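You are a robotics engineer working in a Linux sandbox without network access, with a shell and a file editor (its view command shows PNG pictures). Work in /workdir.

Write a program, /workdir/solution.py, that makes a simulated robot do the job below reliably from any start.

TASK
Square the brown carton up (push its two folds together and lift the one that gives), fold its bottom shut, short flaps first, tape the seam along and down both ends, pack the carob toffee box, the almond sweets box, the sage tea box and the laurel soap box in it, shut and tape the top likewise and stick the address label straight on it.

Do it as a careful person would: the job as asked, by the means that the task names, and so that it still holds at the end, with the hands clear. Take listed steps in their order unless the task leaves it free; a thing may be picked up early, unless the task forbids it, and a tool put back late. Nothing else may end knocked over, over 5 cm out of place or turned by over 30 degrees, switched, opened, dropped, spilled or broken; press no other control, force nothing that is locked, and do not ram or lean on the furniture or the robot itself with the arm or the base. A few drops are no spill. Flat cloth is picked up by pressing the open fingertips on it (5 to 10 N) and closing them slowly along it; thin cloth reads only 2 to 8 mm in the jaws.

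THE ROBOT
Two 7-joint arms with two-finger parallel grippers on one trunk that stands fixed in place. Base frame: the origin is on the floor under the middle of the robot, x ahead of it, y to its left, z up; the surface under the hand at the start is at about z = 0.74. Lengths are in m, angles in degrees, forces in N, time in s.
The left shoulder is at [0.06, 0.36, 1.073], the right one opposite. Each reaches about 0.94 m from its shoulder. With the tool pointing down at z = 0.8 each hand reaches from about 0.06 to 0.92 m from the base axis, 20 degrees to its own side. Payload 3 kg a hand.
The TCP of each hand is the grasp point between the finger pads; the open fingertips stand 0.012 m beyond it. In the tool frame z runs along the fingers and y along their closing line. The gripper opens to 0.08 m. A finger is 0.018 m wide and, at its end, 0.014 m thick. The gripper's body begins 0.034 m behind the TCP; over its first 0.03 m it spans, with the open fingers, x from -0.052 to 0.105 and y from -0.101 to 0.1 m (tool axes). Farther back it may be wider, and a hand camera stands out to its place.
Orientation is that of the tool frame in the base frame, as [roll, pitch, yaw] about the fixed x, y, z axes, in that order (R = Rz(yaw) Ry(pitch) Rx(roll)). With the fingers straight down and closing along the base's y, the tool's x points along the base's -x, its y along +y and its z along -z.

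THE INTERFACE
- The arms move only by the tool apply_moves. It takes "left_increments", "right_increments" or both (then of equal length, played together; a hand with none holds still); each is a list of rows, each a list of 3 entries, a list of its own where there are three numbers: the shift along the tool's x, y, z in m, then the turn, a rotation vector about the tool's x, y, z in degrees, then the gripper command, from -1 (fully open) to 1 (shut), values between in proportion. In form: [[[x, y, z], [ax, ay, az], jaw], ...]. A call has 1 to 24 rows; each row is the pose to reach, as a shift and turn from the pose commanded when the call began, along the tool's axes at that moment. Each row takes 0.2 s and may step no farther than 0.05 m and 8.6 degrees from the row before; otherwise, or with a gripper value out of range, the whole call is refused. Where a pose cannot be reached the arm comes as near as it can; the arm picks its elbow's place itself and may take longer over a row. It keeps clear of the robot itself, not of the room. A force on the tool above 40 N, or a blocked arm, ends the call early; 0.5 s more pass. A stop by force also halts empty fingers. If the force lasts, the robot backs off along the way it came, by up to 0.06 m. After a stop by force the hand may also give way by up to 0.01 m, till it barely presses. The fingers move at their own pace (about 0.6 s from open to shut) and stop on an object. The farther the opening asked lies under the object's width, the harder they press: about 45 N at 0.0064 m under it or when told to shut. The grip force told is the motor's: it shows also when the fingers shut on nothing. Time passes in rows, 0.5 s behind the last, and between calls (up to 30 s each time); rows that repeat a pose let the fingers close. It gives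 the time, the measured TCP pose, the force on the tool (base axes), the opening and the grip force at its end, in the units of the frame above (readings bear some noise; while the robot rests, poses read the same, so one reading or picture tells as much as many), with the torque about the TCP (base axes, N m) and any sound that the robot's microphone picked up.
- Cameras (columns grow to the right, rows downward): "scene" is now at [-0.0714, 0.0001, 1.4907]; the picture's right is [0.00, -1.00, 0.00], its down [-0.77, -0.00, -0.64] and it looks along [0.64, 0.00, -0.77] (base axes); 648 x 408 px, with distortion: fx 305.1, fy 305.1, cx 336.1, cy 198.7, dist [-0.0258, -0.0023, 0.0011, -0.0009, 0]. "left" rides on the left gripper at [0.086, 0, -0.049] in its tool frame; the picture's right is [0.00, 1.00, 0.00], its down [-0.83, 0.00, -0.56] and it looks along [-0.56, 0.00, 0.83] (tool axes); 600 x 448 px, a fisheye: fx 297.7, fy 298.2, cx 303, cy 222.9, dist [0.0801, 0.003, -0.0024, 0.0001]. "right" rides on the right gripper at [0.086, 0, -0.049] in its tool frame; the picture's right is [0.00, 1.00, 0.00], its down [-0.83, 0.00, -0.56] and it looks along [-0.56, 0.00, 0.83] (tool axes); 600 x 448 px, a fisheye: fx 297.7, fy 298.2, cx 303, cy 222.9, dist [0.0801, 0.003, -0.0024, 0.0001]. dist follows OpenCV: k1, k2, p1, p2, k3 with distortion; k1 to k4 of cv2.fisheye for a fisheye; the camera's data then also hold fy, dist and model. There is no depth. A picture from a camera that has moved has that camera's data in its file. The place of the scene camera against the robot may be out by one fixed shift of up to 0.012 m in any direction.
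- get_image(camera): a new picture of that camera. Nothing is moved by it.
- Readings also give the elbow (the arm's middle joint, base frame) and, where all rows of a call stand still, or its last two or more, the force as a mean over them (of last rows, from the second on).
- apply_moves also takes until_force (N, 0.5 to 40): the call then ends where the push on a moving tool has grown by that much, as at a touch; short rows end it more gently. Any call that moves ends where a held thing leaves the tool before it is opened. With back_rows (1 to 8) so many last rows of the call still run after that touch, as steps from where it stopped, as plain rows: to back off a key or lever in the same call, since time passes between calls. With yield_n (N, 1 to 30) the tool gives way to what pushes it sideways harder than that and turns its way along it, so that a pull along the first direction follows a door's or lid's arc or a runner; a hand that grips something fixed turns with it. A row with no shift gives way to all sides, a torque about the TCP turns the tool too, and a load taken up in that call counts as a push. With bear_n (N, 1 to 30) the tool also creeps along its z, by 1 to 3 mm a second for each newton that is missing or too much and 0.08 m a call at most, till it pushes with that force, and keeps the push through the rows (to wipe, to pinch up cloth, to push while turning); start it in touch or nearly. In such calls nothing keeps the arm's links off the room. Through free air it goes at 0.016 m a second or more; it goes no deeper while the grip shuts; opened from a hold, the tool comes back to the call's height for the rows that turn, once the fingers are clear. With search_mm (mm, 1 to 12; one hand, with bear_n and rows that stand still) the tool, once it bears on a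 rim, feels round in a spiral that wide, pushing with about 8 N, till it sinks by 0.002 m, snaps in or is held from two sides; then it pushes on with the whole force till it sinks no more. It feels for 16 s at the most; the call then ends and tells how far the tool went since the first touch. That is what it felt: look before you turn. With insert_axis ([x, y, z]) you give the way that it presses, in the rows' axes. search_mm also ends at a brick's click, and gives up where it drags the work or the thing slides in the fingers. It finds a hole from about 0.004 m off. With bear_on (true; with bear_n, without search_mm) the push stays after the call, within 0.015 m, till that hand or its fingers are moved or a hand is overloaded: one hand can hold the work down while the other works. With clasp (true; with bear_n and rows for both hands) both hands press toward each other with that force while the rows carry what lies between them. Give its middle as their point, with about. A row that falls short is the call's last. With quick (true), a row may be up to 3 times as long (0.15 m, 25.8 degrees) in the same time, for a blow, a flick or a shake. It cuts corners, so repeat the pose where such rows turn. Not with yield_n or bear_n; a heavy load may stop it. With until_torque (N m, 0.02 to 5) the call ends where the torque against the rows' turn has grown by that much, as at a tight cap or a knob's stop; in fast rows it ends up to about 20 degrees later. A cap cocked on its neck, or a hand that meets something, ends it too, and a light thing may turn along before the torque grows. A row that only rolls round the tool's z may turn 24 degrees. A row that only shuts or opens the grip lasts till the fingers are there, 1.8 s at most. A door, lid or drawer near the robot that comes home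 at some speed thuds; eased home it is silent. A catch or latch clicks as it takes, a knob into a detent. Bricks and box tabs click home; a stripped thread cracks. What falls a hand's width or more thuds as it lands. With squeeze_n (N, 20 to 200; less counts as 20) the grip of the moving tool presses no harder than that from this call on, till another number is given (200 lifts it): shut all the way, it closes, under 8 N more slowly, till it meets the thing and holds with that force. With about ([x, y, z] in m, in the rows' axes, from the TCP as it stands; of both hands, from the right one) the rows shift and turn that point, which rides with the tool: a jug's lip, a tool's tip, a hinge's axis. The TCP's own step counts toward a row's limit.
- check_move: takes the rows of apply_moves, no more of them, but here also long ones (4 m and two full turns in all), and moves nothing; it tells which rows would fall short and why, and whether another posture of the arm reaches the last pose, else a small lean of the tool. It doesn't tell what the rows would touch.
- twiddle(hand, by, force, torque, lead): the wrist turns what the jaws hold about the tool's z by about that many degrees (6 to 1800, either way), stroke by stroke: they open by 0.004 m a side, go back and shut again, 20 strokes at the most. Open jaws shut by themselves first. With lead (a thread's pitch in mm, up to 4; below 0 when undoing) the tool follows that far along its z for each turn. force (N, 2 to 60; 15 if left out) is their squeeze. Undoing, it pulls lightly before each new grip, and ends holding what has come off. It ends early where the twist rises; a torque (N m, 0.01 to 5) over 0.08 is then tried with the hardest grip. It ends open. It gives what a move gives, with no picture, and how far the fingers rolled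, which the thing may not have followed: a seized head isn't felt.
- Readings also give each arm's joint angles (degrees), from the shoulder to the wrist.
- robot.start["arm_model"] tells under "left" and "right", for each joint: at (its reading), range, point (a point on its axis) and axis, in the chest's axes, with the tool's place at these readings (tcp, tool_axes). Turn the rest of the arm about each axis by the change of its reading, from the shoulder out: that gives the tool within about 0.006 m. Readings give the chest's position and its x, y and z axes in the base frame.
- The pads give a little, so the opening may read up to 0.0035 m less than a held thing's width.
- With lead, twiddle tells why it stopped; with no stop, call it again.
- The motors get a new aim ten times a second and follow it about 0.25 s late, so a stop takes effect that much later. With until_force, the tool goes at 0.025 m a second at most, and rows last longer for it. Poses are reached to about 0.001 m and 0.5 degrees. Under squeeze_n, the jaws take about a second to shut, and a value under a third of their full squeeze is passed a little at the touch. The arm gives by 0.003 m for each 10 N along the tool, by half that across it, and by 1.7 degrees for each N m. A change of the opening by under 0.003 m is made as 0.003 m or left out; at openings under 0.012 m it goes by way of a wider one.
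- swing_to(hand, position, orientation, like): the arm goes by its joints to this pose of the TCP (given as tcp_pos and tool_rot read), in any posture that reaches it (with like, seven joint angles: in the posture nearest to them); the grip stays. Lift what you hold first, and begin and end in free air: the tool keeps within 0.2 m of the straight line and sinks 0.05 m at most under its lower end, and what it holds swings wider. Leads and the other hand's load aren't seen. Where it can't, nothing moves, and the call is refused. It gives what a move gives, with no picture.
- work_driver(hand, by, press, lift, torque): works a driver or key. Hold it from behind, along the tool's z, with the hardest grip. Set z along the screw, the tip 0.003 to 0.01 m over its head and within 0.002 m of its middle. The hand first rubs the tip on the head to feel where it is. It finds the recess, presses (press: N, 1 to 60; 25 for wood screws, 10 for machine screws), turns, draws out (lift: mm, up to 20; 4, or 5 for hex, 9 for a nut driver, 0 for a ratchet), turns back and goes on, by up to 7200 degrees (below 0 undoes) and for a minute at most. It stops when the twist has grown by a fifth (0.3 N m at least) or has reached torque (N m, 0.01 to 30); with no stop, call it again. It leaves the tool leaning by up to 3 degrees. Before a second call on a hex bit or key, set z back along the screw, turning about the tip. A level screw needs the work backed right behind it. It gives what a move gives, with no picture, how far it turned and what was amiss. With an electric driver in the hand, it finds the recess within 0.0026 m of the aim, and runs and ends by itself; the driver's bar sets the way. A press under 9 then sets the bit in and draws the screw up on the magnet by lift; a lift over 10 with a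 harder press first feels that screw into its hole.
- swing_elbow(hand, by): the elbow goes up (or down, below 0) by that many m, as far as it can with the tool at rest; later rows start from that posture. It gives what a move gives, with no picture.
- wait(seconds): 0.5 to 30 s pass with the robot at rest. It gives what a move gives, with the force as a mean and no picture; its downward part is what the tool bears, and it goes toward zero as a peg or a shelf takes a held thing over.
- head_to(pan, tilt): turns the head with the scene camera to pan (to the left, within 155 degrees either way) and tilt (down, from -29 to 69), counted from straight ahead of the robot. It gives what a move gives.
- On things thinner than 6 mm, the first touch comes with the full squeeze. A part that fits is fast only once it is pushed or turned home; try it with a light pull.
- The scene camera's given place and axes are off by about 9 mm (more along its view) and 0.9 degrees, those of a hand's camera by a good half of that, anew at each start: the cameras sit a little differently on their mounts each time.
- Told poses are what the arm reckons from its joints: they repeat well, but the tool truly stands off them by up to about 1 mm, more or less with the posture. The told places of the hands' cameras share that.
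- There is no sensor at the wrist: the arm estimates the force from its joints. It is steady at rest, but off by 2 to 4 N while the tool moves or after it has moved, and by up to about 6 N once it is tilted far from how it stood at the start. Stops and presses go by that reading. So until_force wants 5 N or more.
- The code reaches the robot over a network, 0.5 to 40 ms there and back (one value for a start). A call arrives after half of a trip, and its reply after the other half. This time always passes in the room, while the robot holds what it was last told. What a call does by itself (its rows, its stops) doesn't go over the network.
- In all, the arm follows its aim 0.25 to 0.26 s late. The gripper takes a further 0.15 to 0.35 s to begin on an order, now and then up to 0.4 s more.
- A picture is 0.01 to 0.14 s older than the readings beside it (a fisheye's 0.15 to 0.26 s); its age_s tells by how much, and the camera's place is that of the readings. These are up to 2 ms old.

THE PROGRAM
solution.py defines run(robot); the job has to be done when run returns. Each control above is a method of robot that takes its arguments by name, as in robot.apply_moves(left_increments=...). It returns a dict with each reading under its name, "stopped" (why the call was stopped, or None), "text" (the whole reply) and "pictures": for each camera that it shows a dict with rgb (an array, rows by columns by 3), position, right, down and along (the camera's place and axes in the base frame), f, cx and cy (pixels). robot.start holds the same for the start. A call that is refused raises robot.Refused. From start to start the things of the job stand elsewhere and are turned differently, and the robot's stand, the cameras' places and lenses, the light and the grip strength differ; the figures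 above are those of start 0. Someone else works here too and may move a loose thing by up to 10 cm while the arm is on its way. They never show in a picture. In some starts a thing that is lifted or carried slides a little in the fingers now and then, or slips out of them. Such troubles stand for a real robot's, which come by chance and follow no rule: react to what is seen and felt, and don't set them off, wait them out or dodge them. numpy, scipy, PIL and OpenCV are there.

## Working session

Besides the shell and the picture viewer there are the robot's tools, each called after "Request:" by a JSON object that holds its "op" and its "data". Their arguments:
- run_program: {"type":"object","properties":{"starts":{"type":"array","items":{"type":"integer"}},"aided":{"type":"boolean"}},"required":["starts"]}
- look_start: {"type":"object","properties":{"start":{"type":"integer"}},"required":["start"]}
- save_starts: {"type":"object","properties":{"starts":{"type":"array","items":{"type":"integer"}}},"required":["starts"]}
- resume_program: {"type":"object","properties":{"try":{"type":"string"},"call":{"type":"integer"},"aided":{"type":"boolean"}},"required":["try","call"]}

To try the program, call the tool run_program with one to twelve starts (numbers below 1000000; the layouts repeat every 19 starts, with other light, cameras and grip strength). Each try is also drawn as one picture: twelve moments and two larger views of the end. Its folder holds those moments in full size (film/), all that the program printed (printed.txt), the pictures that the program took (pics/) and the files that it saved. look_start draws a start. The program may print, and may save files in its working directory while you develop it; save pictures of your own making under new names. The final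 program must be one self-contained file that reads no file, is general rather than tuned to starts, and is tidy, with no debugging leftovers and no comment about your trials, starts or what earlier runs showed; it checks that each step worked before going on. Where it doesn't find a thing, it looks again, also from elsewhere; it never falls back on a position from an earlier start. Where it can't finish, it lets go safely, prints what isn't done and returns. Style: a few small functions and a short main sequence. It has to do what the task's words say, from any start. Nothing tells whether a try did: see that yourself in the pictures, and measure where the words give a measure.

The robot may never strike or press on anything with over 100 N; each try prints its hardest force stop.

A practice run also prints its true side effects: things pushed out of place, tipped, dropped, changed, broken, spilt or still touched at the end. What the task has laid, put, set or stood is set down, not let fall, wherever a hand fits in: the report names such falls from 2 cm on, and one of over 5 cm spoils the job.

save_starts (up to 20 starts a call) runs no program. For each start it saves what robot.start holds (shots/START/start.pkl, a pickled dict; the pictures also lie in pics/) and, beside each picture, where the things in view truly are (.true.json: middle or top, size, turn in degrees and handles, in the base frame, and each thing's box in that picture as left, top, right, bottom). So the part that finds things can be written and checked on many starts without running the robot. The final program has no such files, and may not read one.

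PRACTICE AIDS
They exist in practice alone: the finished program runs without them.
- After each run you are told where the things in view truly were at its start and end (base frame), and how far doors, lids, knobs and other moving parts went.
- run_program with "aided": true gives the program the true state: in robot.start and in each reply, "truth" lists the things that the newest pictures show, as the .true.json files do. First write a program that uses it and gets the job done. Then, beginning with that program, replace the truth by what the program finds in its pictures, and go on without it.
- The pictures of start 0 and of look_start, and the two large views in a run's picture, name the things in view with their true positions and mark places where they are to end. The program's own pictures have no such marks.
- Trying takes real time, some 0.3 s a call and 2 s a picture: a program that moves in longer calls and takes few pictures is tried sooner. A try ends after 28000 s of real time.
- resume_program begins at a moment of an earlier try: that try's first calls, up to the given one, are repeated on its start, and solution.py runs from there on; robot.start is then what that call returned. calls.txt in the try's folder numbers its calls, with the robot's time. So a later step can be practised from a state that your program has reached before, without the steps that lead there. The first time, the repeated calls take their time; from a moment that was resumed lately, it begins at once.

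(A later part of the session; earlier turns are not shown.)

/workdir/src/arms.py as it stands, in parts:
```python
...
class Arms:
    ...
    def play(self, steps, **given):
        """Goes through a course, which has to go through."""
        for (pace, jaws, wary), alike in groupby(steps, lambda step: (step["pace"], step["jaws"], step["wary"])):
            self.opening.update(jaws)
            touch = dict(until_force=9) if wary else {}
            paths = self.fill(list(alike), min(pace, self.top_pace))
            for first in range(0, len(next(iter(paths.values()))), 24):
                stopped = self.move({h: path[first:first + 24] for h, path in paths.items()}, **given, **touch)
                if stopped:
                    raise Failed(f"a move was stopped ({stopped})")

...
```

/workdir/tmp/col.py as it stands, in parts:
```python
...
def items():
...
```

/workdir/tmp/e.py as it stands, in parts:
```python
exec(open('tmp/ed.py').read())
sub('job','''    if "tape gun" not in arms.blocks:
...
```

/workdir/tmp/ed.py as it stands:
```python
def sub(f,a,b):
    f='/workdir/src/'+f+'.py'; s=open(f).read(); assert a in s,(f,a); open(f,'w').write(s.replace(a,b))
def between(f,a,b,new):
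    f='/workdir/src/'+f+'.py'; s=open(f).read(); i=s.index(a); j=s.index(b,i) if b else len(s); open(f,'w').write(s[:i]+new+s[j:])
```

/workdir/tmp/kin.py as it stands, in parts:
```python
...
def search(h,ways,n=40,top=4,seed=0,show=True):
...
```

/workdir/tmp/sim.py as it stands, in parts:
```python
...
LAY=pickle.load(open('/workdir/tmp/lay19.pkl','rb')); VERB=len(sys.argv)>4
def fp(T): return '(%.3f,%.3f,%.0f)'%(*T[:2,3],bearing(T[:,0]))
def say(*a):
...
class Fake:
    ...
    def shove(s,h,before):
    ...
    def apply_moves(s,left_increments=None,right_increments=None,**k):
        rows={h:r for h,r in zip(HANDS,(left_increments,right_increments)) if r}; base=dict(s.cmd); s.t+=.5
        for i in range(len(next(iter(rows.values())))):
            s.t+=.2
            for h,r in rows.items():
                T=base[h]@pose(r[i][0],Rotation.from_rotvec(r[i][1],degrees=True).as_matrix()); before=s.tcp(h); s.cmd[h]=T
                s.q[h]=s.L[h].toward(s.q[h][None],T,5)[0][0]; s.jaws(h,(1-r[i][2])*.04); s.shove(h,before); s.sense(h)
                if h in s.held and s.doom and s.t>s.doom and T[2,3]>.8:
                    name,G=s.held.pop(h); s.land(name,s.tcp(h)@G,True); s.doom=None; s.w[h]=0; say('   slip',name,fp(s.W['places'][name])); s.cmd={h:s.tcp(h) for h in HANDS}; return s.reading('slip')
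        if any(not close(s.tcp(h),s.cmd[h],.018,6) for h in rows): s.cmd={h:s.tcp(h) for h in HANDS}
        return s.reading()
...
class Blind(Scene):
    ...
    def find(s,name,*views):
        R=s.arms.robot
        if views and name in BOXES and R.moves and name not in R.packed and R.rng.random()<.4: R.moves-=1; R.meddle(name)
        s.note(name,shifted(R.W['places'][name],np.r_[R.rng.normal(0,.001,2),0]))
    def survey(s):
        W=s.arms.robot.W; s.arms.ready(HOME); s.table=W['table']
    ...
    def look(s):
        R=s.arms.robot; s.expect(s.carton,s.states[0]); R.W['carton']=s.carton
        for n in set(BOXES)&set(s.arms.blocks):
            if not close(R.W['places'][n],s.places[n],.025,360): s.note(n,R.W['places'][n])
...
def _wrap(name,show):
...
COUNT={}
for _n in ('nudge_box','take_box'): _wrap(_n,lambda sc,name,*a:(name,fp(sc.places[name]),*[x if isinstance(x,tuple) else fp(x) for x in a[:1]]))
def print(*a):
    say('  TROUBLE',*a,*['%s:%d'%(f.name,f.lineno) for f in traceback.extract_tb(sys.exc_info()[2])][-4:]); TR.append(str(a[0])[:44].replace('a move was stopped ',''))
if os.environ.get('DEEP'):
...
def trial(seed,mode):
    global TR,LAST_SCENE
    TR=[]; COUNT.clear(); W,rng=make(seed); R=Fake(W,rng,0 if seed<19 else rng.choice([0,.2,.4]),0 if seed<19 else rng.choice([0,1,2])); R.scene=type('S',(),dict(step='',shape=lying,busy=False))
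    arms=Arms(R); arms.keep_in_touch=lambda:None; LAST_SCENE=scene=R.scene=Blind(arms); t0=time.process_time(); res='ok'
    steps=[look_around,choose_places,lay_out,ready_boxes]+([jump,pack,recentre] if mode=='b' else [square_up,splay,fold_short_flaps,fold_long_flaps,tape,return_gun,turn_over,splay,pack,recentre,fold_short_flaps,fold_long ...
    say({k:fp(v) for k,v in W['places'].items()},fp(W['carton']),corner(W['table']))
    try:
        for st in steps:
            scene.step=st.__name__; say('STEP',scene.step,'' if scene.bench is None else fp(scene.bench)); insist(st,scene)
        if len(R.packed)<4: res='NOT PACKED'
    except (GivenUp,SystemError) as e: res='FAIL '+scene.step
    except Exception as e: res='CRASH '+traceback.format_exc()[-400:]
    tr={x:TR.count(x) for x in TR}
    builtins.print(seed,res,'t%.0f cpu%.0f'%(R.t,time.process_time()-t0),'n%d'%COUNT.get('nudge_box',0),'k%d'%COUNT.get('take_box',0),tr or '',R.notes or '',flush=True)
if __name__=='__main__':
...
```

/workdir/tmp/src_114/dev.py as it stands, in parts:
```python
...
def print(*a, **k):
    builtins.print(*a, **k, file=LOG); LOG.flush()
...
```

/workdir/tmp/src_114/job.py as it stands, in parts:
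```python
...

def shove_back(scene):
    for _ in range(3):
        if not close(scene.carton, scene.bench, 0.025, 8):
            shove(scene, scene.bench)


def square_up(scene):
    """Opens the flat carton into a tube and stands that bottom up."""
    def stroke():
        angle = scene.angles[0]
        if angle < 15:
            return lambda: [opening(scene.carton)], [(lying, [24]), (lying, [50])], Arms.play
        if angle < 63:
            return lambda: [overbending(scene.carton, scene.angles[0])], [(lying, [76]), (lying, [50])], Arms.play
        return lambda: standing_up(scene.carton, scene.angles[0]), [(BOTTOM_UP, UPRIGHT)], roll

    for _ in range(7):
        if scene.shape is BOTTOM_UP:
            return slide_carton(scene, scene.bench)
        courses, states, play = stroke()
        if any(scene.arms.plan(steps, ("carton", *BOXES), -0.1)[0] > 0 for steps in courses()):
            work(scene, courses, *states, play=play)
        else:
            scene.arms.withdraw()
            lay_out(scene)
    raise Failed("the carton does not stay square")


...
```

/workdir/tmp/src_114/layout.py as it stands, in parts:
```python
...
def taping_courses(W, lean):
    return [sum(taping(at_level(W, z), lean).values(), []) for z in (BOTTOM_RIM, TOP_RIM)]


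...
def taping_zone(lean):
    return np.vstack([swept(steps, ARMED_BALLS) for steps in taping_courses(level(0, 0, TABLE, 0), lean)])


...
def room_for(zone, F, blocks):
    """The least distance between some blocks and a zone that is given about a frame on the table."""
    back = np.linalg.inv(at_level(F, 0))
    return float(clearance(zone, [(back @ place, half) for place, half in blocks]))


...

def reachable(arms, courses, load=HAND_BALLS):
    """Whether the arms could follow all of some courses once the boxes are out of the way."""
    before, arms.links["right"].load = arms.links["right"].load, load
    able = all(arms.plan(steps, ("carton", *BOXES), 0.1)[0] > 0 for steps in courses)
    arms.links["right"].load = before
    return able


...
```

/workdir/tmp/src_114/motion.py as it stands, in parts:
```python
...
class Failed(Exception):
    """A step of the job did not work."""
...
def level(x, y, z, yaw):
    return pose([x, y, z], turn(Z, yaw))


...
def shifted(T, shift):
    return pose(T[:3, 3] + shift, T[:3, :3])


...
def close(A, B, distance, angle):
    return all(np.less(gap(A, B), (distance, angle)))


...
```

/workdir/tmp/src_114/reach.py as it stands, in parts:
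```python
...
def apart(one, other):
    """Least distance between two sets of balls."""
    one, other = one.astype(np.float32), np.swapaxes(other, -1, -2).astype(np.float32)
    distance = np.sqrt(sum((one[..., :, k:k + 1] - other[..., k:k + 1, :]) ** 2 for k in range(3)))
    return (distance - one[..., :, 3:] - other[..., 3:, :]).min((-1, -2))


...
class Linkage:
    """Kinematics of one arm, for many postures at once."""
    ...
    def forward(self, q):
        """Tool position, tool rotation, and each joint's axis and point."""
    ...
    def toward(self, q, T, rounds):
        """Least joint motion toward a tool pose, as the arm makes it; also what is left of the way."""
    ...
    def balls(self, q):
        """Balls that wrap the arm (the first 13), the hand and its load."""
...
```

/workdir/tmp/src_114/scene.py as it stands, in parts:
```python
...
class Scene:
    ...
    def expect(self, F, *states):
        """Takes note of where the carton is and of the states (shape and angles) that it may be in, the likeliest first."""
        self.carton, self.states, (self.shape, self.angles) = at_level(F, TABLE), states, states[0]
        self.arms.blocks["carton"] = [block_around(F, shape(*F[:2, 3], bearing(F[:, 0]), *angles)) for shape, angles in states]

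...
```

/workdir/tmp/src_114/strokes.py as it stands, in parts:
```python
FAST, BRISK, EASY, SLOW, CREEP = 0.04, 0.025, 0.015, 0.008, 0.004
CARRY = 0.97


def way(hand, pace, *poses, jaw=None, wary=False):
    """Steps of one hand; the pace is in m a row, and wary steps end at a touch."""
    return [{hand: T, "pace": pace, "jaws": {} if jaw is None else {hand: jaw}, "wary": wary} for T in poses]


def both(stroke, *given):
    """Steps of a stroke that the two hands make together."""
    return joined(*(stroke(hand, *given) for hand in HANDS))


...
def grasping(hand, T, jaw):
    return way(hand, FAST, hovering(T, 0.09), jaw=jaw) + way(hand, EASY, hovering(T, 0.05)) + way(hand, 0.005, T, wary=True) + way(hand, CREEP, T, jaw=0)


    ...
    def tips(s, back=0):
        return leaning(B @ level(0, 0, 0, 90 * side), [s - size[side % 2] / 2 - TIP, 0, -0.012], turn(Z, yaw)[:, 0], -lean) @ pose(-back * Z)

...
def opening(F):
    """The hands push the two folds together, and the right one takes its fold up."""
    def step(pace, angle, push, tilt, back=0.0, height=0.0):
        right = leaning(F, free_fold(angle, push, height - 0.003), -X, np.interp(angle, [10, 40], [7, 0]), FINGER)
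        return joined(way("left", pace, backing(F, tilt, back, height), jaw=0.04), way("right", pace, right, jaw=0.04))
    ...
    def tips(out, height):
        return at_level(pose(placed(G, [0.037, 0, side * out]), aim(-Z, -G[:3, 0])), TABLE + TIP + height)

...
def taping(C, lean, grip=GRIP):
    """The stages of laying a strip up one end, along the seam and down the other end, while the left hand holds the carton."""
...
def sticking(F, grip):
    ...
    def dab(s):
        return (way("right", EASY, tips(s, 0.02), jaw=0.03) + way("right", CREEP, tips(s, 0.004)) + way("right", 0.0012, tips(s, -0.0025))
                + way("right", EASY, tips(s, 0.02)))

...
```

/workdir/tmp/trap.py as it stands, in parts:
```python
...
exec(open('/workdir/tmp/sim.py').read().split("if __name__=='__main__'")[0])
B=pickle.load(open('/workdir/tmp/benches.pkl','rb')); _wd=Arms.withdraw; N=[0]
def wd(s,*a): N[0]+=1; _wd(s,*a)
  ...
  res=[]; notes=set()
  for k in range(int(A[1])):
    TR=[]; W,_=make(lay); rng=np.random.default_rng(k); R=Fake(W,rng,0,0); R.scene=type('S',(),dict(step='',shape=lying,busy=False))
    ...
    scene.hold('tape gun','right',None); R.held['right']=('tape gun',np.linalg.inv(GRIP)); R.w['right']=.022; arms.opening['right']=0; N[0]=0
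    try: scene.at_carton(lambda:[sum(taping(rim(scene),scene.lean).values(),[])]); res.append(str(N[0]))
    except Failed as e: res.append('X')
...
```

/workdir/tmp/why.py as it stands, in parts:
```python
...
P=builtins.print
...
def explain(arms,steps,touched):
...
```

```bash
cd /workdir && export OMP_NUM_THREADS=1; python3 - <<'EOF'
s=open('tmp/trap.py').read()
s=s.replace("B=pickle.load","w=open('/workdir/tmp/why.py').read(); P=builtins.print; exec(w[w.index('def parts'):w.index(\"if __name__=='__main__':\\n  for\")])\nB=pickle.load")
s=s.replace("for k in range(int(A[1])):","for k in (range(int(A[1])) if ',' not in A[1] else [int(x) for x in A[1].split(',') if x]):")
s=s.replace("    try: scene.at_carton","    if apart(*(R.L[h].balls(R.q[h]) for h in HANDS))<0: res.append('-'); continue\n    if len(A)>2: P(fp(scene.bench),fp(C)); explain(arms,sum(taping(rim(scene),scene.lean).values(),[]),['carton'])\n    try: scene.at_carton")
open('tmp/trap.py','w').write(s)
EOF
python3 tmp/trap.py 5 2,14 v | cut -c1-230; python3 tmp/trap.py 9,10 14, v | cut -c1-230;  python3 tmp/trap.py 0,1,2 16
```

```text
(0.420,-0.180,-132) (0.416,-0.183,-137)
plan -0.22011128832614307
left [  5.   4.  54. 125.  -8.  43.  17.] 24
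   17 1.00 fol 1.00 [ 56.  15.   5. 107.  16.  46. -56.] | way:  | track: 
   19 1.00 fol 1.00 [ 80.  16. -22. 107.  25.  49. -62.] | way:  | track: 
   15 1.00 fol 1.00 [ 38.  16.  24. 108.   9.  46. -52.] | way:  | track: 
right [  9. -18. -37. 153. -13.  38. -23.] 26
   10 -0.22 fol -0.22 [-24.  28.  43.  94.  55. 105.  63.] | way:  | track: hand-col -0.22@26
   9 -0.22 fol -0.22 [-10.  24.  25.  93.  62. 110.  60.] | way:  | track: hand-col -0.22@26
   11 -0.22 fol -0.22 [-30.  31.  51.  95.  52. 102.  65.] | way:  | track: hand-col -0.22@26 self 0.43@28
(0.420,-0.180,-132) (0.413,-0.191,-138)
plan -0.3942129408208575
left [  7.   5.  53. 124.  -9.  43.  18.] 22
   16 1.00 fol 1.00 [ 56.  16.   5. 106.  16.  47. -57.] | way:  | track: 
   14 1.00 fol 1.00 [ 38.  17.  25. 106.   8.  46. -52.] | way:  | track: 
   17 0.99 fol 0.99 [ 87.  18. -29. 105.  29.  50. -64.] | way:  | track: 
right [  9. -18. -37. 153. -13.  38. -23.] 25
   9 -0.39 fol -0.39 [-11.  23.  24.  95.  62. 111.  59.] | way:  | track: hand-col -0.39@26
   12 -0.39 fol -0.39 [ -7.  22.  19.  95.  63. 112.  59.] | way:  | track: hand-col -0.39@26
   10 -0.39 fol -0.39 [-26.  27.  43.  96.  56. 105.  62.] | way:  | track: hand-col -0.39@26
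5 XX set()
(0.440,-0.100,-131) (0.433,-0.111,-137)
plan -0.15772700294189415
left [ -8. -11.  60. 135.  13.  42.  -4.] 28
   16 1.00 fol 1.00 [ 50.   6.   6. 118.  19.  45. -64.] | way:  | track: 
   17 1.00 fol 1.00 [ 39.   7.  16. 118.  17.  45. -63.] | way:  | track: 
   7 1.00 fol 1.00 [-21.  48.  89. 116. -45.  55. -22.] | way:  | track: 
   10 1.00 fol 1.00 [-21.  54.  91. 116. -50.  59. -19.] | way:  | track: 
right [ 28. -15. -41. 150. -10.  38. -31.] 26
   12 -0.16 fol -0.16 [ -5.  31.  28.  86.  62. 104.  65.] | way:  | track: hand-col -0.16@24
   13 -0.16 fol -0.16 [-10.  32.  35.  86.  59. 101.  66.] | way:  | track: hand-col -0.16@24
   11 -0.16 fol -0.16 [ 10.  29.   8.  85.  70. 110.  63.] | way:  | track: hand-col -0.16@24
9 X set()
(0.500,-0.180,-148) (0.493,-0.191,-154)
plan -0.3622731595112411
left [ -3.  19.  56. 113. -18.  47.  -2.] 25
   14 1.00 fol 1.00 [ 48.  22.   7.  95.  17.  58. -79.] | way:  | track: 
   17 1.00 fol 1.00 [ 53.  22.   1.  95.  20.  58. -80.] | way:  | track: 
   15 1.00 fol 1.00 [ 36.  23.  21.  95.  10.  57. -75.] | way:  | track: 
right [ 29. -24. -54. 152. -27.  40.   2.] 20
   7 -0.36 fol -0.36 [-18.  32.  28.  85.  63. 100.  66.] | way:  | track: hand-col -0.36@24 self 0.23@23
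   10 -0.36 fol -0.36 [ -5.  30.  11.  84.  71. 106.  64.] | way:  | track: hand-col -0.36@24
   9 -0.36 fol -0.36 [  0.  29.   3.  84.  73. 108.  63.] | way:  | track: hand-col -0.36@24
10 X set()
0 000000000-000000 set()
1 00000-0000000000 set()
2 000-0-0000000010 set()
```

```bash
cd /workdir && python3 - <<'EOF'
import glob,re
for f in sorted(glob.glob('runs/0[89]*/log.txt')+glob.glob('runs/1*/log.txt')):
    s=open(f).read(); m=re.search(r'bench \(([-.\d]+),([-.\d]+),([-\d]+)\) lean (\d+)',s)
    if not m: continue
    b=[float(x) for x in m.groups()]; out=''
    for t in re.finditer(r'STEP \d+ tape ',s):
        l=re.findall(r'look \w+ \(([-.\d]+),([-.\d]+),([-\d]+)\)',s[:t.start()])[-1]; l=[float(x) for x in l]
        r=re.findall(r'ready 0 / 1 ([-.\d]+) ',s[t.start():])[1:2]
        out+=' [%3.0f %3.0f %2.0f] %s'%(1000*(l[0]-b[0]),1000*(l[1]-b[1]),l[2]-b[2],*(r or ['']))
    print(f[5:-8],b[3],out)
EOF
```

```text
080_start1 56.0  [ 16   3 -3] 3.15 [ -7   8  1] 3.29
080_start11 56.0  [ 11  13 -3] 3.50 [ 10   9 -2] 3.64
080_start12 78.0  [  3   8 -1] 2.59 [ -6   3  0] 3.30
080_start14 56.0 
080_start15 56.0  [ 10  17  1] 3.09 [  5  16 -3] 3.31
080_start16 56.0  [  3   5 -1] 3.31 [ -1  11 -3] 3.29
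080_start17 70.0  [  4   9 -1] 3.43
080_start18 78.0  [  9  11  0] 3.27 [  4  16 -3] 3.31
080_start3 67.0 
080_start6 56.0  [  4   2 -2] 2.97 [ -3   6 -1] 3.13
080_start9 56.0  [  4   4  1] 3.51 [ -1   4 -1] 3.52
081_start14 56.0  [  3  16 -1] 2.59 [-14  -6  1] 2.70
081_start19 75.0  [  0   4  1] 3.29 [ -2   4  0] 3.31
081_start21 62.0  [  4   8 -1] 3.37 [ -2  10  0] 3.31
081_start23 56.0  [  5   6  1] 3.50 [-12  -1  4] 3.48
081_start24 56.0  [  5   7  1] 3.51 [ -4   2  1] 3.37
081_start26 56.0  [  0   0  2] 3.29 [-10   0  1] 3.28
081_start29 56.0  [  0   9 -2] 3.54 [  5  13 -1] 3.48
081_start3 68.0  [  2   8 -2] 3.49 [ -6   6 -1] 3.32
081_start31 56.0  [  3   7  2] 2.92 [ -8  -1  2] 3.32
081_start32 56.0  [  1   3  0] 3.28 [-13  -2  3] 3.30
081_start36 70.0  [  7  13 -2] 3.50 [  2   7 -2] 3.28
081_start8 59.0  [ 11  11 -3] 3.32 [-10  -3  2] 3.31
085_start38 56.0  [  9   8  1] 3.27 [-10  -3  3] 3.19
085_start39 56.0  [ -2   5  4] 3.22
085_start40 62.0  [ -1   6 -2] 3.49 [ -2   1  0] 3.32
085_start41 56.0  [  5  15  0] 3.29
085_start42 56.0  [  3   6  1] 3.54
085_start43 56.0  [  0   6  0] 3.49 [  3  17 -1] 3.49
085_start44 56.0  [  1   4  0] 3.30 [ -3   3  2] 3.29
085_start45 56.0  [  6   5  2] 3.27 [  0   5  0] 3.33
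085_start46 78.0  [  3   8  1] 3.28 [ -2   7  0] 3.32
085_start47 64.0  [  4   6  2] 3.25 [  0  11  0] 3.46
085_start48 56.0  [ 14   5 -1] 3.28 [  0   1  0] 3.50
085_start49 56.0  [  5   7  2] 3.50 [  9  14 -2] 3.51
087_start50 56.0  [  7  12  1] 3.28 [-13  -2  2] 3.27
087_start51 77.0  [  5   3  2] 3.27 [-16  -5  5] 3.28
087_start52 56.0  [ -3   6 -1] 2.69 [ -8  -9  1] 2.83
087_start53 63.0  [ 10  11 -2] 3.26 [ -3   8 -1] 3.26
087_start54 56.0  [ 12   3  1] 3.29
087_start55 56.0  [  5   9 -2] 3.32 [ -7   1  0] 3.36
087_start56 56.0  [  9   3 -2] 3.26 [-11  -2  3] 3.30
087_start57 56.0  [ 20  16 -2] 3.43 [-13   1  3] 3.27
087_start58 56.0  [  3   5  0] 3.25 [ -7  -1  1] 3.32
087_start59 56.0  [  9   7  0] 3.48 [ -9   4  0] 3.34
087_start60 62.0  [  9  13  1] 3.51 [  7  16 -1] 3.30
087_start61 56.0 
095_start65 56.0 
095_start66 56.0 
095_start67 56.0 
095_start69 56.0 
096_start59 56.0 
096_start61 56.0 
096_start62 57.0 
096_start65 56.0 
096_start66 56.0 
115_start109 56.0  [  1   6 -1] 2.53 [ -1   7 -2] 3.55
```

```bash
cd /workdir && python3 - <<'EOF'
import pickle,re,numpy as np,glob
for r in ('087_start52','081_start14','083_start14','087_start55','085_start46'):
    s=open(f'runs/{r}/log.txt').read(); m=re.search(r'stick_label call (\d+)',s)
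    if not m: continue
    log=pickle.load(open(f'runs/{r}/log.pkl','rb')); print(r); last=None
    for n,name,o in log:
        if n>int(m.group(1)) and 'right_tcp_pos' in o and o['right_tcp_pos'][2]<1.0 and o['right_tcp_pos'][1]>-.4 and (last is None or np.abs(np.array(o['right_joint angles'])-last).max()>2.5):
            last=np.array(o['right_joint angles']); print('  ',n,o['right_tcp_pos'],last.round().astype(int),o['right_force'])
EOF
```

```text
087_start52
   660 [0.348, -0.2108, 0.9779] [ 36 -36 -17 168   7  44 -84] [-1.8, 0.1, -0.3]
   669 [0.3724, -0.1531, 0.8692] [  57   -5  -24  162   35   21 -101] [-1.1, 0.9, 1.0]
   670 [0.3724, -0.1522, 0.8536] [  59   -2  -24  161   43   20 -108] [-0.4, 0.4, 1.9]
   671 [0.3724, -0.1521, 0.8492] [  59    0  -24  160   46   19 -110] [-2.4, -0.1, 7.2]
   674 [0.3725, -0.1527, 0.8692] [  57   -5  -24  162   35   21 -101] [-0.9, 1.2, -0.5]
   675 [0.3879, -0.1162, 0.869] [  59    0  -22  156   38   22 -100] [-0.8, -0.6, 1.5]
   676 [0.3876, -0.116, 0.8537] [  59    3  -21  155   45   21 -106] [-1.8, 0.4, -0.3]
   678 [0.3878, -0.1162, 0.8691] [  58    0  -22  156   38   22 -100] [-1.5, 0.7, -0.6]
   679 [0.4038, -0.0793, 0.8691] [ 59   5 -20 150  40  24 -98] [-1.2, 0.7, 0.5]
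   680 [0.4036, -0.0791, 0.8535] [  64    8  -24  149   46   23 -103] [-2.1, 0.0, 0.3]
   682 [0.4039, -0.0794, 0.8694] [ 64   5 -24 150  40  24 -99] [-1.3, 0.1, -0.3]
   683 [0.3716, -0.1538, 0.979] [ 50 -27 -22 161   7  39 -78] [-1.5, 0.8, 0.4]
081_start14
   674 [0.3267, -0.2053, 0.9789] [ 77 -70 -64 168 -53  63 -31] [0.6, -1.0, 3.1]
083_start14
   20 [0.3284, -0.2059, 0.978] [ 41 -41 -20 172   2  43 -70] [-0.7, -0.1, 4.6]
   29 [0.357, -0.1545, 0.8688] [ 69  -9 -35 166  30  16 -88] [-0.4, 0.4, 1.4]
   30 [0.3574, -0.1541, 0.8491] [  76   -3  -39  164   47   14 -102] [-5.0, -0.8, 16.0]
   33 [0.3566, -0.154, 0.8693] [ 72  -9 -38 166  27  15 -86] [-0.1, 1.1, 0.4]
   34 [0.3782, -0.1199, 0.8691] [ 77  -2 -39 159  37  18 -91] [1.3, -1.1, 0.2]
   35 [0.3782, -0.1199, 0.8492] [  78    3  -38  157   52   18 -102] [-3.8, -2.5, 13.7]
   36 [0.3782, -0.1205, 0.869] [ 77  -2 -39 159  37  18 -91] [-0.6, 0.7, 1.8]
   37 [0.3989, -0.086, 0.8688] [ 78   4 -37 152  43  21 -92] [-0.6, 1.7, 2.2]
   38 [0.3988, -0.0861, 0.8493] [  80    9  -38  150   54   21 -101] [-2.0, 2.8, 9.5]
   39 [0.3987, -0.0863, 0.8691] [ 81   4 -40 152  43  21 -93] [-1.3, 1.3, 1.8]
   40 [0.3571, -0.1526, 0.9793] [ 57 -32 -30 164  -3  37 -61] [-0.5, -0.1, 2.0]
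087_start55
   735 [0.3668, -0.3575, 0.9785] [-18 -40  14 170  31  50 -99] [-0.2, 2.3, -0.3]
   744 [0.4171, -0.3204, 0.8694] [ -10   -7   18  164   44   22 -106] [-0.2, 2.4, 1.5]
   745 [0.4168, -0.3204, 0.853] [  -9   -3   18  163   48   19 -109] [1.1, 1.4, 0.3]
   749 [0.4171, -0.3204, 0.8684] [ -10   -7   18  164   44   22 -106] [-0.2, 1.6, -0.1]
   750 [0.4487, -0.296, 0.8684] [  -9   -2   19  159   41   21 -100] [0.2, 1.5, -0.8]
   751 [0.4491, -0.2958, 0.8524] [  -8    1   19  158   44   18 -103] [-0.2, 2.0, 0.5]
   753 [0.4493, -0.2962, 0.8682] [  -8   -2   19  159   41   21 -100] [-1.5, 1.5, -0.5]
   754 [0.4811, -0.2711, 0.8686] [ -8   3  20 153  36  21 -93] [-0.6, 2.0, 0.3]
   755 [0.4809, -0.2714, 0.8527] [ -7   6  20 153  38  18 -95] [-0.4, 1.9, -0.3]
   757 [0.4801, -0.2714, 0.8689] [ -7   2  20 153  36  21 -94] [0.5, 2.9, 0.2]
   758 [0.417, -0.3203, 0.9786] [-13 -29  17 162  32  45 -93] [0.3, 2.2, 0.7]
085_start46
   629 [0.3924, -0.3036, 0.9791] [  8 -32  -4 166  18  43 -86] [-0.2, -0.5, -0.3]
   638 [0.4355, -0.2599, 0.8686] [  21   -3   -6  160   39   21 -100] [0.1, -0.4, 0.2]
   639 [0.4358, -0.2596, 0.8527] [  22    0   -5  159   45   19 -105] [-0.9, -1.9, 0.5]
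   643 [0.4362, -0.2599, 0.8687] [  21   -3   -6  160   39   21 -100] [-0.4, -1.4, -1.1]
   644 [0.4642, -0.2325, 0.8682] [ 22   2  -4 154  38  21 -96] [0.0, -1.0, -1.1]
   645 [0.4645, -0.2322, 0.8528] [  22    5   -3  153   43   20 -100] [0.0, -0.6, 0.2]
   647 [0.4639, -0.2322, 0.8682] [ 22   2  -4 154  39  21 -96] [-0.2, 0.2, -0.9]
   648 [0.4938, -0.2047, 0.8693] [ 23   6  -3 148  36  22 -92] [-1.3, -0.9, -0.3]
   649 [0.4934, -0.2049, 0.8529] [ 23   9  -2 147  40  20 -95] [-0.9, -0.4, 0.4]
   651 [0.4938, -0.2048, 0.8688] [ 23   6  -3 148  37  22 -92] [-0.9, -0.3, -2.1]
   652 [0.4356, -0.2601, 0.978] [ 16 -22  -5 159  19  39 -82] [0.9, 0.8, -0.4]
```

```bash
cd /workdir && cat > tmp/sing.py <<'EOF'
import sys,glob,re; sys.argv=sys.argv[:1]
exec(open('/workdir/tmp/sim.py').read().split("if __name__=='__main__'")[0]); P=builtins.print
L={h:Linkage(LAY[14]['first'],h) for h in HANDS}
def sig(link,q):
    p,R,axes,points=link.forward(np.atleast_2d(np.array(q,float))); J=np.concatenate([np.cross(axes,p[:,None]-points),.2*axes],2)
    return np.linalg.svd(J,compute_uv=False)[:,-1]
P(sig(L['right'],[[-46.0,-3.4,86.8,161.0,59.3,16.5,-104.3],[76,-3,-39,164,47,14,-102],[59,0,-24,160,46,19,-110],[22,0,-5,159,45,19,-105]]))
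rows=[]
for f in sorted(glob.glob('runs/08[157]*/log.pkl')+glob.glob('runs/115*/log.pkl')):
    s=open(f[:-3]+'txt').read(); st=[(int(b),a) for a,b in re.findall(r'STEP \d+ (\w+) call (\d+)',s)]; last={}
    for n,name,o in pickle.load(open(f,'rb')):
        for h in HANDS:
            if h+'_joint angles' in o:
                q=np.array(o[h+'_joint angles'])
                if h not in last or np.abs(q-last[h]).max()>1: rows.append((sig(L[h],q)[0],f[5:-8],n,h,[a for b,a in st if b<=n][-1:] ,o[h+'_tcp_pos'][2],q.round().astype(int),o[h+'_force']))
                last[h]=q
v=np.array([r[0] for r in rows]); P(len(v),np.percentile(v,[.01,.1,1,5,25,50,75]))
rows.sort(key=lambda r:r[0]); seen=set()
for r in rows[:400]:
    k=(r[1],r[3],str(r[4]))
    if k not in seen and len(seen)<30: seen.add(k); P('%.3f'%r[0],*r[1:])
EOF
OMP_NUM_THREADS=1 python3 tmp/sing.py
```

```text
[0.016 0.028 0.041 0.044]
13359 [0.011 0.019 0.031 0.042 0.07  0.088 0.101]
0.008 087_start52 652 left ['stick_label'] 1.2303 [ -20  -24   38  128 -101  -12   54] [-1.1, 0.6, 2.3]
0.011 087_start52 360 left ['turn_over'] 0.8654 [ 52   9   4 153 -45  -5  78] [-8.1, 4.4, 2.1]
0.012 115_start109 395 left ['turn_over'] 0.8667 [ 80   8 -22 156 -38  -6  80] [-12.6, 5.4, -1.6]
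0.012 081_start14 728 right ['stick_label'] 1.5073 [136 -27 -79  37 -24 134 -57] [-1.2, 1.7, 3.4]
0.012 081_start14 406 left ['turn_over'] 0.865 [ 24  10  28 154 -48  -4  71] [-9.0, 4.8, -0.4]
0.016 087_start50 248 right ['tape'] 1.2484 [ 70  -1 -82  94  12  85  10] [-1.4, -2.2, -3.9]
0.017 081_start29 635 right ['stick_label'] 0.8693 [ 98  -2 -65 159  38  12 -75] [-0.4, -0.7, -1.2]
0.018 087_start52 609 left ['tape'] 0.8963 [ 34   2  45 155  -2   5  -4] [2.0, -0.3, 0.6]
0.018 085_start44 737 right ['tape'] 1.2339 [ 63   3 -82  95  15  85   5] [-0.6, -1.6, -4.8]
0.018 085_start38 366 right ['splay'] 0.9676 [  98   -2  -97  134    8   51 -126] [0.0, -1.1, 0.5]
0.019 081_start36 169 left ['square_up'] 0.985 [  8   6  53 142  37   0 -57] [-1.0, 1.2, -1.8]
0.020 087_start55 184 left ['square_up'] 0.9843 [ 20   6  43 140  40   1 -60] [1.3, 0.8, -0.2]
0.021 085_start44 702 right ['fold_short_flaps'] 0.8423 [ 109   -8 -103  162  -24   13   -3] [-1.0, 0.8, 6.2]
0.021 081_start26 283 right ['tape'] 0.9694 [ 72  -4 -97 136  -1  39 -36] [-2.0, 0.1, -4.1]
0.021 087_start57 603 left ['stick_label'] 0.9652 [   8   13   18  122 -138    0   42] [0.9, -0.6, 0.7]
0.021 115_start109 554 right ['tape'] 0.9707 [ 60   3 -98 136  11  42 -60] [0.4, 1.3, -3.5]
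0.022 087_start54 114 right ['lay_out'] 0.7881 [ 26  13   1 162  32   1 -43] [-1.6, -0.6, 1.2]
0.022 087_start59 504 right ['fold_short_flaps'] 0.8431 [102  -8 -87 165 -25  12  -4] [-5.0, 2.3, 6.8]
0.023 085_start40 510 right ['fold_short_flaps'] 0.8426 [107  -8 -93 164 -28  13  -1] [0.4, 0.8, 5.5]
0.023 081_start21 400 right ['splay'] 1.1378 [  94   -8  -92  107    3   84 -125] [-1.8, -0.1, 4.4]
0.024 081_start19 660 left ['stick_label'] 0.9644 [   9   12   16  125 -124    2   32] [3.1, 0.0, -4.3]
0.024 087_start59 176 left ['square_up'] 0.9847 [ 58 -11   3 154  71   5 -89] [2.4, 2.6, 0.5]
0.024 087_start54 455 left ['pack'] 0.7878 [ -55   12   40  166  -63    9 -114] [2.2, -4.8, 8.2]
0.024 081_start3 194 left ['square_up'] 0.9846 [ 57 -11   4 154  73   5 -91] [0.2, -0.3, -2.0]
0.024 087_start57 380 right ['splay'] 1.1363 [  96   -8  -92  107    3   83 -122] [0.4, 0.0, -0.6]
0.025 087_start51 561 right ['fold_short_flaps'] 0.843 [ 59   0 -39 164  12  12 -36] [-0.8, 1.6, 7.1]
0.025 081_start21 177 left ['square_up'] 0.9844 [ 55 -11   5 154  72   6 -90] [1.1, 1.0, 0.7]
0.025 085_start45 261 right ['tape'] 0.9704 [  75   -3 -101  135    1   40  -38] [0.7, -0.3, -3.9]
0.025 085_start40 172 left ['square_up'] 0.9853 [ 51 -10  10 153  73   5 -90] [-0.8, 0.0, -0.2]
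0.025 085_start38 725 left ['stick_label'] 0.9643 [   6   12   20  125 -124    3   31] [-0.9, -0.1, -0.8]
```

```bash
cd /workdir && export OMP_NUM_THREADS=1; grep -n "wary" src/*.py | cut -c1-170; python3 - <<'EOF'
exec(open('tmp/ed.py').read())
sub('strokes','''CARRY = 0.97
''','''TOUCH, PRESS = 9, 14
CARRY = 0.97
''')
between('strokes','def way(','def both(','''def way(hand, pace, *poses, jaw=None, until=None):
    """Steps of one hand; the pace is in m a row, and they may end early at a force: a touch is a mishap, a press is wanted."""
    return [{hand: T, "pace": pace, "jaws": {} if jaw is None else {hand: jaw}, "until": until} for T in poses]


''')
sub('strokes','wary=True','until=TOUCH')
sub('strokes','''way("right", CREEP, tips(s, 0.004)) + way("right", 0.0012, tips(s, -0.0025))
                + way("right", EASY, tips(s, 0.02)))''','''way("right", CREEP, tips(s, 0.004))
                + way("right", 0.0012, tips(s, -0.0025), until=PRESS) + way("right", EASY, tips(s, 0.02)))''')
sub('arms','''        for (pace, jaws, wary), alike in groupby(steps, lambda step: (step["pace"], step["jaws"], step["wary"])):
            self.opening.update(jaws)
            touch = dict(until_force=9) if wary else {}''','''        for (pace, jaws, until), alike in groupby(steps, lambda step: (step["pace"], step["jaws"], step["until"])):
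            self.opening.update(jaws)
            touch = dict(until_force=until) if until else {}''')
sub('arms','''                if stopped:
                    raise Failed(f"a move''','''                if stopped and until != PRESS:
                    raise Failed(f"a move''')
sub('layout','''def reachable(arms, courses, load=HAND_BALLS):''','''def reachable(arms, courses, load=HAND_BALLS, margin=0.1):''')
sub('layout','''("carton", *BOXES), 0.1)[0] > 0 for steps in courses)''','''("carton", *BOXES), margin)[0] > 0 for steps in courses)''')
between('job','def shove_back(scene):','def square_up','''def shove_back(scene):
    """Brings the carton back to its place if it is far from that, or if the tape gun has no room where it is."""
    for _ in range(3):
        roomy = reachable(scene.arms, taping_courses(scene.carton, scene.lean), ARMED_BALLS, -0.05)
        if close(scene.carton, scene.bench, *((0.025, 8) if roomy else (0.01, 2.5))):
            return
        shove(scene, scene.bench)


''')
EOF
grep -n "wary" src/*.py
python3 - <<'EOF'
s=open('/workdir/tmp/sim.py').read()
if 'NOISE' not in s:
    s=s.replace("        R=s.arms.robot; s.expect(s.carton,s.states[0]); R.W['carton']=s.carton\n","""        R=s.arms.robot
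        if NOISE and traceback.extract_stack()[-2].name=='work' and s.step in ('fold_short_flaps','fold_long_flaps','turn_over','square_up'): s.carton=shifted(s.carton,np.r_[R.rng.normal(0,.004*NOISE,2),0])@level(0,0,0,R.rng.normal(0,1.5*NOISE))
        s.expect(s.carton,s.states[0]); R.W['carton']=s.carton
""")
    s=s.replace("s.q[h]=s.L[h].toward(s.q[h][None],T,5)[0][0];","s.q[h]=s.L[h].toward(s.q[h][None]+s.rng.normal(0,.5*NOISE,7),T,5)[0][0];")
    s=s.replace("def fp(T)","NOISE=float(os.environ.get('NOISE',0))\ndef fp(T)",1)
    s=s.replace("def print(*a):\n","_wrap('shove',lambda sc,goal:(fp(sc.carton),fp(goal)))\ndef print(*a):\n")
    s=s.replace("'k%d'%COUNT.get('take_box',0),","'k%d'%COUNT.get('take_box',0),'s%d'%COUNT.get('shove',0),")
    open('/workdir/tmp/sim.py','w').write(s)
EOF
(NOISE=1 timeout 560 python3 tmp/sim.py f 19 28 > tmp/n1.txt 2>&1 &  NOISE=1 timeout 560 python3 tmp/sim.py f 29 37 > tmp/n2.txt 2>&1; wait); cat tmp/n1.txt tmp/n2.txt | cut -c1-220
```

```text
src/arms.py:64:        for (pace, jaws, wary), alike in groupby(steps, lambda step: (step["pace"], step["jaws"], step["wary"])):
src/arms.py:66:            touch = dict(until_force=9) if wary else {}
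src/strokes.py:7:def way(hand, pace, *poses, jaw=None, wary=False):
src/strokes.py:8:    """Steps of one hand; the pace is in m a row, and wary steps end at a touch."""
src/strokes.py:9:    return [{hand: T, "pace": pace, "jaws": {} if jaw is None else {hand: jaw}, "wary": wary} for T in poses]
src/strokes.py:32:    return way(hand, FAST, hovering(T, 0.09), jaw=jaw) + way(hand, EASY, hovering(T, 0.05)) + way(hand, 0.005, T, wary=True) + way(hand, CREEP, T, jaw=0
src/strokes.py:44:    return (way(hand, FAST, tips(-0.016, 0.11), jaw=0) + way(hand, EASY, tips(-0.016, 0.04)) + way(hand, 0.005, tips(-0.016), wary=True)
src/strokes.py:225:            + way("right", 0.005, tips(0.075, 0.084), tips(0.045, 0.084), tips(0, 0.105), tips(-0.035, 0.11), wary=True)
19 ok t792 cpu47 n0 k7 s0 {'(slip)': 1} 
20 ok t878 cpu63 n2 k8 s2 {'(slip)': 4} 
21 ok t840 cpu60 n1 k7 s1  
22 ok t960 cpu66 n2 k10 s2 {'(slip)': 3} ['LAND on laure']
23 ok t832 cpu49 n0 k7 s1  
24 ok t797 cpu46 n1 k6 s1  
25 ok t776 cpu51 n0 k7 s1 {'(slip)': 1} 
26 ok t841 cpu57 n0 k8 s2 {'(slip)': 3} 
27 ok t828 cpu56 n2 k6 s2  
28 ok t946 cpu57 n2 k10 s1 {'(slip)': 3} ['HIT arms in pack']
29 ok t911 cpu62 n1 k10 s2 {'(slip)': 4} ['LAND on almon']
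30 ok t895 cpu59 n0 k7 s2  
31 ok t779 cpu54 n0 k6 s1 {'(slip)': 1} 
32 FAIL pack t803 cpu182 n2 k13 s0 {'(slip)': 3, 'the arms find no way to their next place': 7} 
33 ok t923 cpu59 n2 k9 s1 {'(slip)': 3} 
34 ok t811 cpu55 n0 k6 s2 {'(fell short)': 1} 
35 ok t836 cpu50 n1 k5 s1  
```

```bash
cd /workdir && export OMP_NUM_THREADS=1; (DEEP=1 NOISE=1 python3 tmp/sim.py f 32 32 v > tmp/n1.txt 2>&1 &  (DEEP=1 NOISE=1 python3 tmp/sim.py f 28 28 v > tmp/n2.txt 2>&1;  NOISE=1 python3 tmp/sim.py f 26 27 v > tmp/n3.txt 2>&1); wait); grep -h "shove\|STEP tape\|STEP stick" tmp/n2.txt tmp/n3.txt; grep -n -B14 "HIT arms" tmp/n2.txt | head -24 | cut -c1-200; echo; n=$(grep -n "TROUBLE the arms" tmp/n1.txt | head -1 | cut -d: -f1); sed -n "$((n-32)),$((n+22))p" tmp/n1.txt | cut -c1-200
```

```text
STEP tape (0.460,-0.100,-143)
STEP tape (0.460,-0.100,-143)
  > shove (0.457,-0.086,-144) (0.460,-0.100,-143)
STEP stick_label (0.460,-0.100,-143)
STEP tape (0.460,-0.160,-137)
  > shove (0.474,-0.162,-139) (0.460,-0.160,-137)
STEP tape (0.460,-0.160,-137)
  > shove (0.459,-0.156,-132) (0.460,-0.160,-137)
STEP stick_label (0.460,-0.160,-137)
STEP tape (0.440,-0.220,-137)
  > shove (0.445,-0.211,-138) (0.440,-0.220,-137)
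STEP tape (0.440,-0.220,-137)
  > shove (0.440,-0.219,-140) (0.440,-0.220,-137)
STEP stick_label (0.440,-0.220,-137)
218-      plan 3.57 l0r0 {'l': '(0.426,-0.119,36)'} 3 poised
219-  > take_box almond sweets box (0.339,0.338,-0) (0.426,-0.119,36)
220-      plan -2.35 r2l0 {'r': '(0.339,0.338,-0)'} 9 easy
221-      plan -12.13 r2l0 {'r': '(0.339,0.338,180)'} 9 easy
222-      withdraw (0.480,0.510,36)[  -8  -20  -11  130   -4   70 -160] (0.480,-0.510,-54)[  60  -46  -63  122  -31   89 -116]
223-      plan 3.57 l0r0 {'l': '(0.426,-0.119,36)'} 3 take_box
224-      plan 3.58 l0r0 {'r': '(0.426,-0.119,36)'} 3 take_box
225-      plan 2.88 l0r1 {'r': '(0.339,0.338,-0)'} 6 easy
226-      plan 3.18 l0r0 {'r': '(0.339,0.338,180)'} 6 easy
227-      plan 2.88 l0r1 {'r': '(0.339,0.338,-0)'} 6 ready
228-      plan 3.18 l0r0 {'r': '(0.339,0.338,180)'} 6 ready
229-      enter right 0 True [ 80  20 -22 117  12  42  24] [ 81  52 -19  72  18  59  60]
230-      plan 3.35 r0l0 {'r': '(0.342,0.340,180)'} 6 poised
231-      plan -0.24 r2l0 {'r': '(0.426,-0.119,36)'} 3 ready
232:   ! HIT arms in pack
233:   ! HIT arms in pack
234:   ! HIT arms in pack
235:   ! HIT arms in pack
236:   ! HIT arms in pack
237:   ! HIT arms in pack
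238:   ! HIT arms in pack
239:   ! HIT arms in pack
--
300-STEP stick_label (0.460,-0.100,-143)

  > take_box sage tea box (0.526,0.163,-66) (0.534,-0.143,-144)
      plan -1.00 l2r0 {'l': '(0.526,0.163,-66)'} 9 easy
      plan -1.00 l2r0 {'l': '(0.526,0.163,114)'} 9 easy
      plan -1.00 r2l0 {'r': '(0.526,0.163,-66)'} 9 easy
      plan -1.00 r2l0 {'r': '(0.526,0.163,114)'} 9 easy
      withdraw (0.480,0.510,127)[ -4 -23 -17 132   3  66 -74] (0.480,-0.510,-53)[  56  -41  -62  122  -27   87 -121]
      plan 3.58 l0r0 {'l': '(0.534,-0.143,-144)'} 3 take_box
      plan 3.61 l0r0 {'r': '(0.534,-0.143,-144)'} 3 take_box
      plan -1.00 l2r0 {'l': '(0.526,0.163,-66)'} 6 easy
      plan -1.00 l2r0 {'l': '(0.526,0.163,114)'} 6 easy
      plan -1.00 r2l0 {'r': '(0.526,0.163,-66)'} 6 easy
      plan -1.00 r2l0 {'r': '(0.526,0.163,114)'} 6 easy
      plan -1.00 l2r0 {'l': '(0.526,0.163,-66)'} 6 ready
      plan -1.00 l2r0 {'l': '(0.526,0.163,114)'} 6 ready
      plan -1.00 r2l0 {'r': '(0.526,0.163,-66)'} 6 ready
      plan -1.00 r2l0 {'r': '(0.526,0.163,114)'} 6 ready
      withdraw (0.480,0.510,127)[ -4 -23 -17 132   3  66 -74] (0.480,-0.510,-53)[  56  -40  -62  122  -27   87 -121]
      plan -0.95 l2r0 {'l': '(0.526,0.163,-66)'} 6 ready
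      plan -0.95 l2r0 {'l': '(0.526,0.163,114)'} 6 ready
      plan -0.95 r2l0 {'r': '(0.526,0.163,-66)'} 6 ready
      plan -0.95 r2l0 {'r': '(0.526,0.163,114)'} 6 ready
      withdraw (0.500,0.410,180)[  4 -21  -9 128  -3  73  -3] (0.500,-0.410,180)[ -2 -21  -4 128  -2  73  -5]
      plan -0.90 l2r0 {'l': '(0.526,0.163,-66)'} 6 ready
      plan -0.90 l1r0 {'l': '(0.526,0.163,114)'} 6 ready
      plan -0.90 r2l0 {'r': '(0.526,0.163,-66)'} 6 ready
      plan -0.90 r2l0 {'r': '(0.526,0.163,114)'} 6 ready
      withdraw (0.520,0.310,180)[  9 -18  -3 119  -1  79   7] (0.520,-0.310,180)[  3 -18   3 119   1  79   5]
      plan -0.85 l2r0 {'l': '(0.526,0.163,-66)'} 6 ready
      plan -0.85 l2r0 {'l': '(0.526,0.163,114)'} 6 ready
      plan -0.85 r2l0 {'r': '(0.526,0.163,-66)'} 6 ready
      plan -0.85 r2l0 {'r': '(0.526,0.163,114)'} 6 ready
      withdraw (0.540,0.210,180)[ 13 -10   4 102   1  88  17] (0.540,-0.210,180)[  7 -10   9 102   2  88  16]
  TROUBLE the arms find no way to their next place take_box:116 at_thing:153 approach:142 ready:126
      withdraw (0.480,0.510,-180)[  0 -21 -16 112  -6  88 -15] (0.480,-0.510,180)[ -7 -20 -11 112  -4  88 -16]
      withdraw (0.480,0.510,-180)[  0 -21 -16 112  -6  88 -14] (0.480,-0.510,180)[ -8 -20 -10 112  -3  88 -17]
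      plan -0.02 l2r0 {'l': '(0.513,0.089,-156)'} 6 <genexpr>
      plan -0.02 r2l0 {'r': '(0.513,0.089,-156)'} 6 <genexpr>
      plan -0.02 l1r0 {'l': '(0.513,0.089,-156)'} 6 <genexpr>
      plan -0.02 r2l0 {'r': '(0.513,0.089,-156)'} 6 <genexpr>
      plan -0.02 l2r0 {'l': '(0.513,0.089,-156)'} 6 <genexpr>
      plan -0.02 r2l0 {'r': '(0.513,0.089,-156)'} 6 <genexpr>
      plan -0.59 l2r0 {'l': '(0.552,0.106,24)'} 6 <genexpr>
      plan -0.59 r2l0 {'r': '(0.552,0.106,24)'} 6 <genexpr>
      plan -0.59 l2r0 {'l': '(0.552,0.106,-156)'} 6 <genexpr>
      plan -0.59 r2l0 {'r': '(0.552,0.106,-156)'} 6 <genexpr>
      plan -1.25 l2r0 {'l': '(0.552,0.106,-66)'} 6 <genexpr>
      plan -1.25 r2l0 {'r': '(0.552,0.106,-66)'} 6 <genexpr>
      plan -1.25 l2r0 {'l': '(0.552,0.106,114)'} 6 <genexpr>
      plan -1.25 r2l0 {'r': '(0.552,0.106,114)'} 6 <genexpr>
      plan -1.32 l2r0 {'l': '(0.552,0.106,84)'} 6 <genexpr>
      plan -1.32 r2l0 {'r': '(0.552,0.106,84)'} 6 <genexpr>
      plan -0.70 l2r0 {'l': '(0.552,0.106,54)'} 6 <genexpr>
      plan -0.70 r2l0 {'r': '(0.552,0.106,54)'} 6 <genexpr>
      plan -0.64 l2r0 {'l': '(0.552,0.106,-6)'} 6 <genexpr>
      plan -0.64 l0r0 {'r': '(0.552,0.106,-6)'} 6 <genexpr>
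```

```bash
cd /workdir && export OMP_NUM_THREADS=1; cp tmp/src_114/layout.py src/layout.py; cat > tmp/room.py <<'EOF'
import sys,glob,re; sys.argv=sys.argv[:1]
exec(open('/workdir/tmp/sim.py').read().split("if __name__=='__main__'")[0]); P=builtins.print
out=[]
for f in sorted(glob.glob('runs/08[57]*/log.txt')+glob.glob('runs/115*/log.txt')+glob.glob('runs/081*14/log.txt')):
    for k in re.findall(r'STEP (\d+) tape ',open(f).read()):
        st=pickle.load(open(f[:-7]+'state%02d.pkl'%int(k),'rb')); s=st['scene']; col=Linkage(st['first'],'right').column
        fixed=[b for n,bl in st['blocks'].items() if n in('label','leaflet') for b in bl]+[col]
        out.append('%s:%.0f/%.0f'%(f[14:-8],1000*room_for(taping_zone(s['lean']),s['carton'],fixed),1000*room_for(taping_zone(s['lean']),s['bench'],fixed)))
P(*out)
for lay,c in ((5,(0.416,-0.183,-137)),(9,(0.433,-0.111,-137)),(10,(0.493,-0.191,-154))):
    P(room_for(taping_zone(78),level(c[0],c[1],TABLE,c[2]),[Linkage(LAY[lay]['first'],'right').column]))
EOF
python3 tmp/room.py; sed -n 239,262p tmp/n2.txt | uniq | cut -c1-200
```

```text
14:13/20 14:26/20 38:30/38 38:39/38 39:35/31 40:23/29 40:28/29 41:33/38 42:31/35 43:35/41 43:27/41 44:41/42 44:45/42 45:42/41 45:40/41 46:37/33 46:32/33 47:31/38 47:37/38 48:35/36 48:35/36 49:24/35 49:26/35 50:26/33 50:35/33 51:51/36 51:60/36 52:33/34 52:41/34 53:28/35 53:28/35 54:22/36 55:26/30 55:30/30 56:42/41 56:40/41 57:27/38 57:37/38 58:30/33 58:35/33 59:30/38 59:33/38 60:29/36 60:32/36 109:31/34 109:29/34
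-0.007560868901287241
-0.0021486893709574476
-0.007241281882938232
   ! HIT arms in pack
      withdraw (0.480,0.510,36)[  -6  -21  -12  130   -4   70 -160] (0.480,-0.510,180)[ -3 -21 -15 130  -5  70 -15]
      plan 3.44 r2l0 {'r': '(0.426,-0.119,36)'} 3 ready
      enter right 14 True [  35  -21   -1  131   -1   70 -182] [  35  -10   -2  147    0   44 -182]
      plan 3.66 l0r0 {'r': '(0.426,-0.119,36)'} 3 poised
  > take_box sage tea box (0.601,0.443,8) (0.495,-0.068,-144)
      plan -49.16 l2r0 {'l': '(0.601,0.443,8)'} 9 easy
      plan -1.38 l2r0 {'l': '(0.601,0.443,-172)'} 9 easy
      withdraw (0.480,0.510,36)[  -6  -21  -12  130   -5   70 -160] (0.480,-0.510,-24)[   8  -22  -24  130   -9   71 -168]
      plan 3.60 l0r0 {'l': '(0.495,-0.068,-144)'} 3 take_box
      plan 3.63 l0r0 {'r': '(0.495,-0.068,-144)'} 3 take_box
      plan 3.62 l0r0 {'l': '(0.601,0.443,8)'} 6 easy
      plan 3.62 l0r0 {'l': '(0.601,0.443,-172)'} 6 easy
      plan 3.62 l0r0 {'l': '(0.601,0.443,8)'} 6 ready
      plan 3.62 l0r0 {'l': '(0.601,0.443,-172)'} 6 ready
      enter left 0 True [ -9   8  -2 132   0  40 -35] [ -4  18  -4 128   2  34  -2]
      plan 3.65 l0r0 {'l': '(0.603,0.442,-172)'} 6 poised
      plan 3.61 l0r0 {'l': '(0.495,-0.068,-144)'} 3 ready
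      enter left 0 True [ 21   9  14 123  -3  48  67] [ 28  18  17 111  -7  52  85]
      plan 3.63 l0r0 {'l': '(0.495,-0.068,-144)'} 3 poised
  > take_box laurel soap box (0.463,0.477,1) (0.495,-0.068,-144)
      plan -0.69 l2r0 {'l': '(0.463,0.477,1)'} 9 easy
      plan 3.62 l0r0 {'l': '(0.463,0.477,-179)'} 9 easy
      plan 3.62 l0r0 {'l': '(0.463,0.477,-179)'} 9 ready
```

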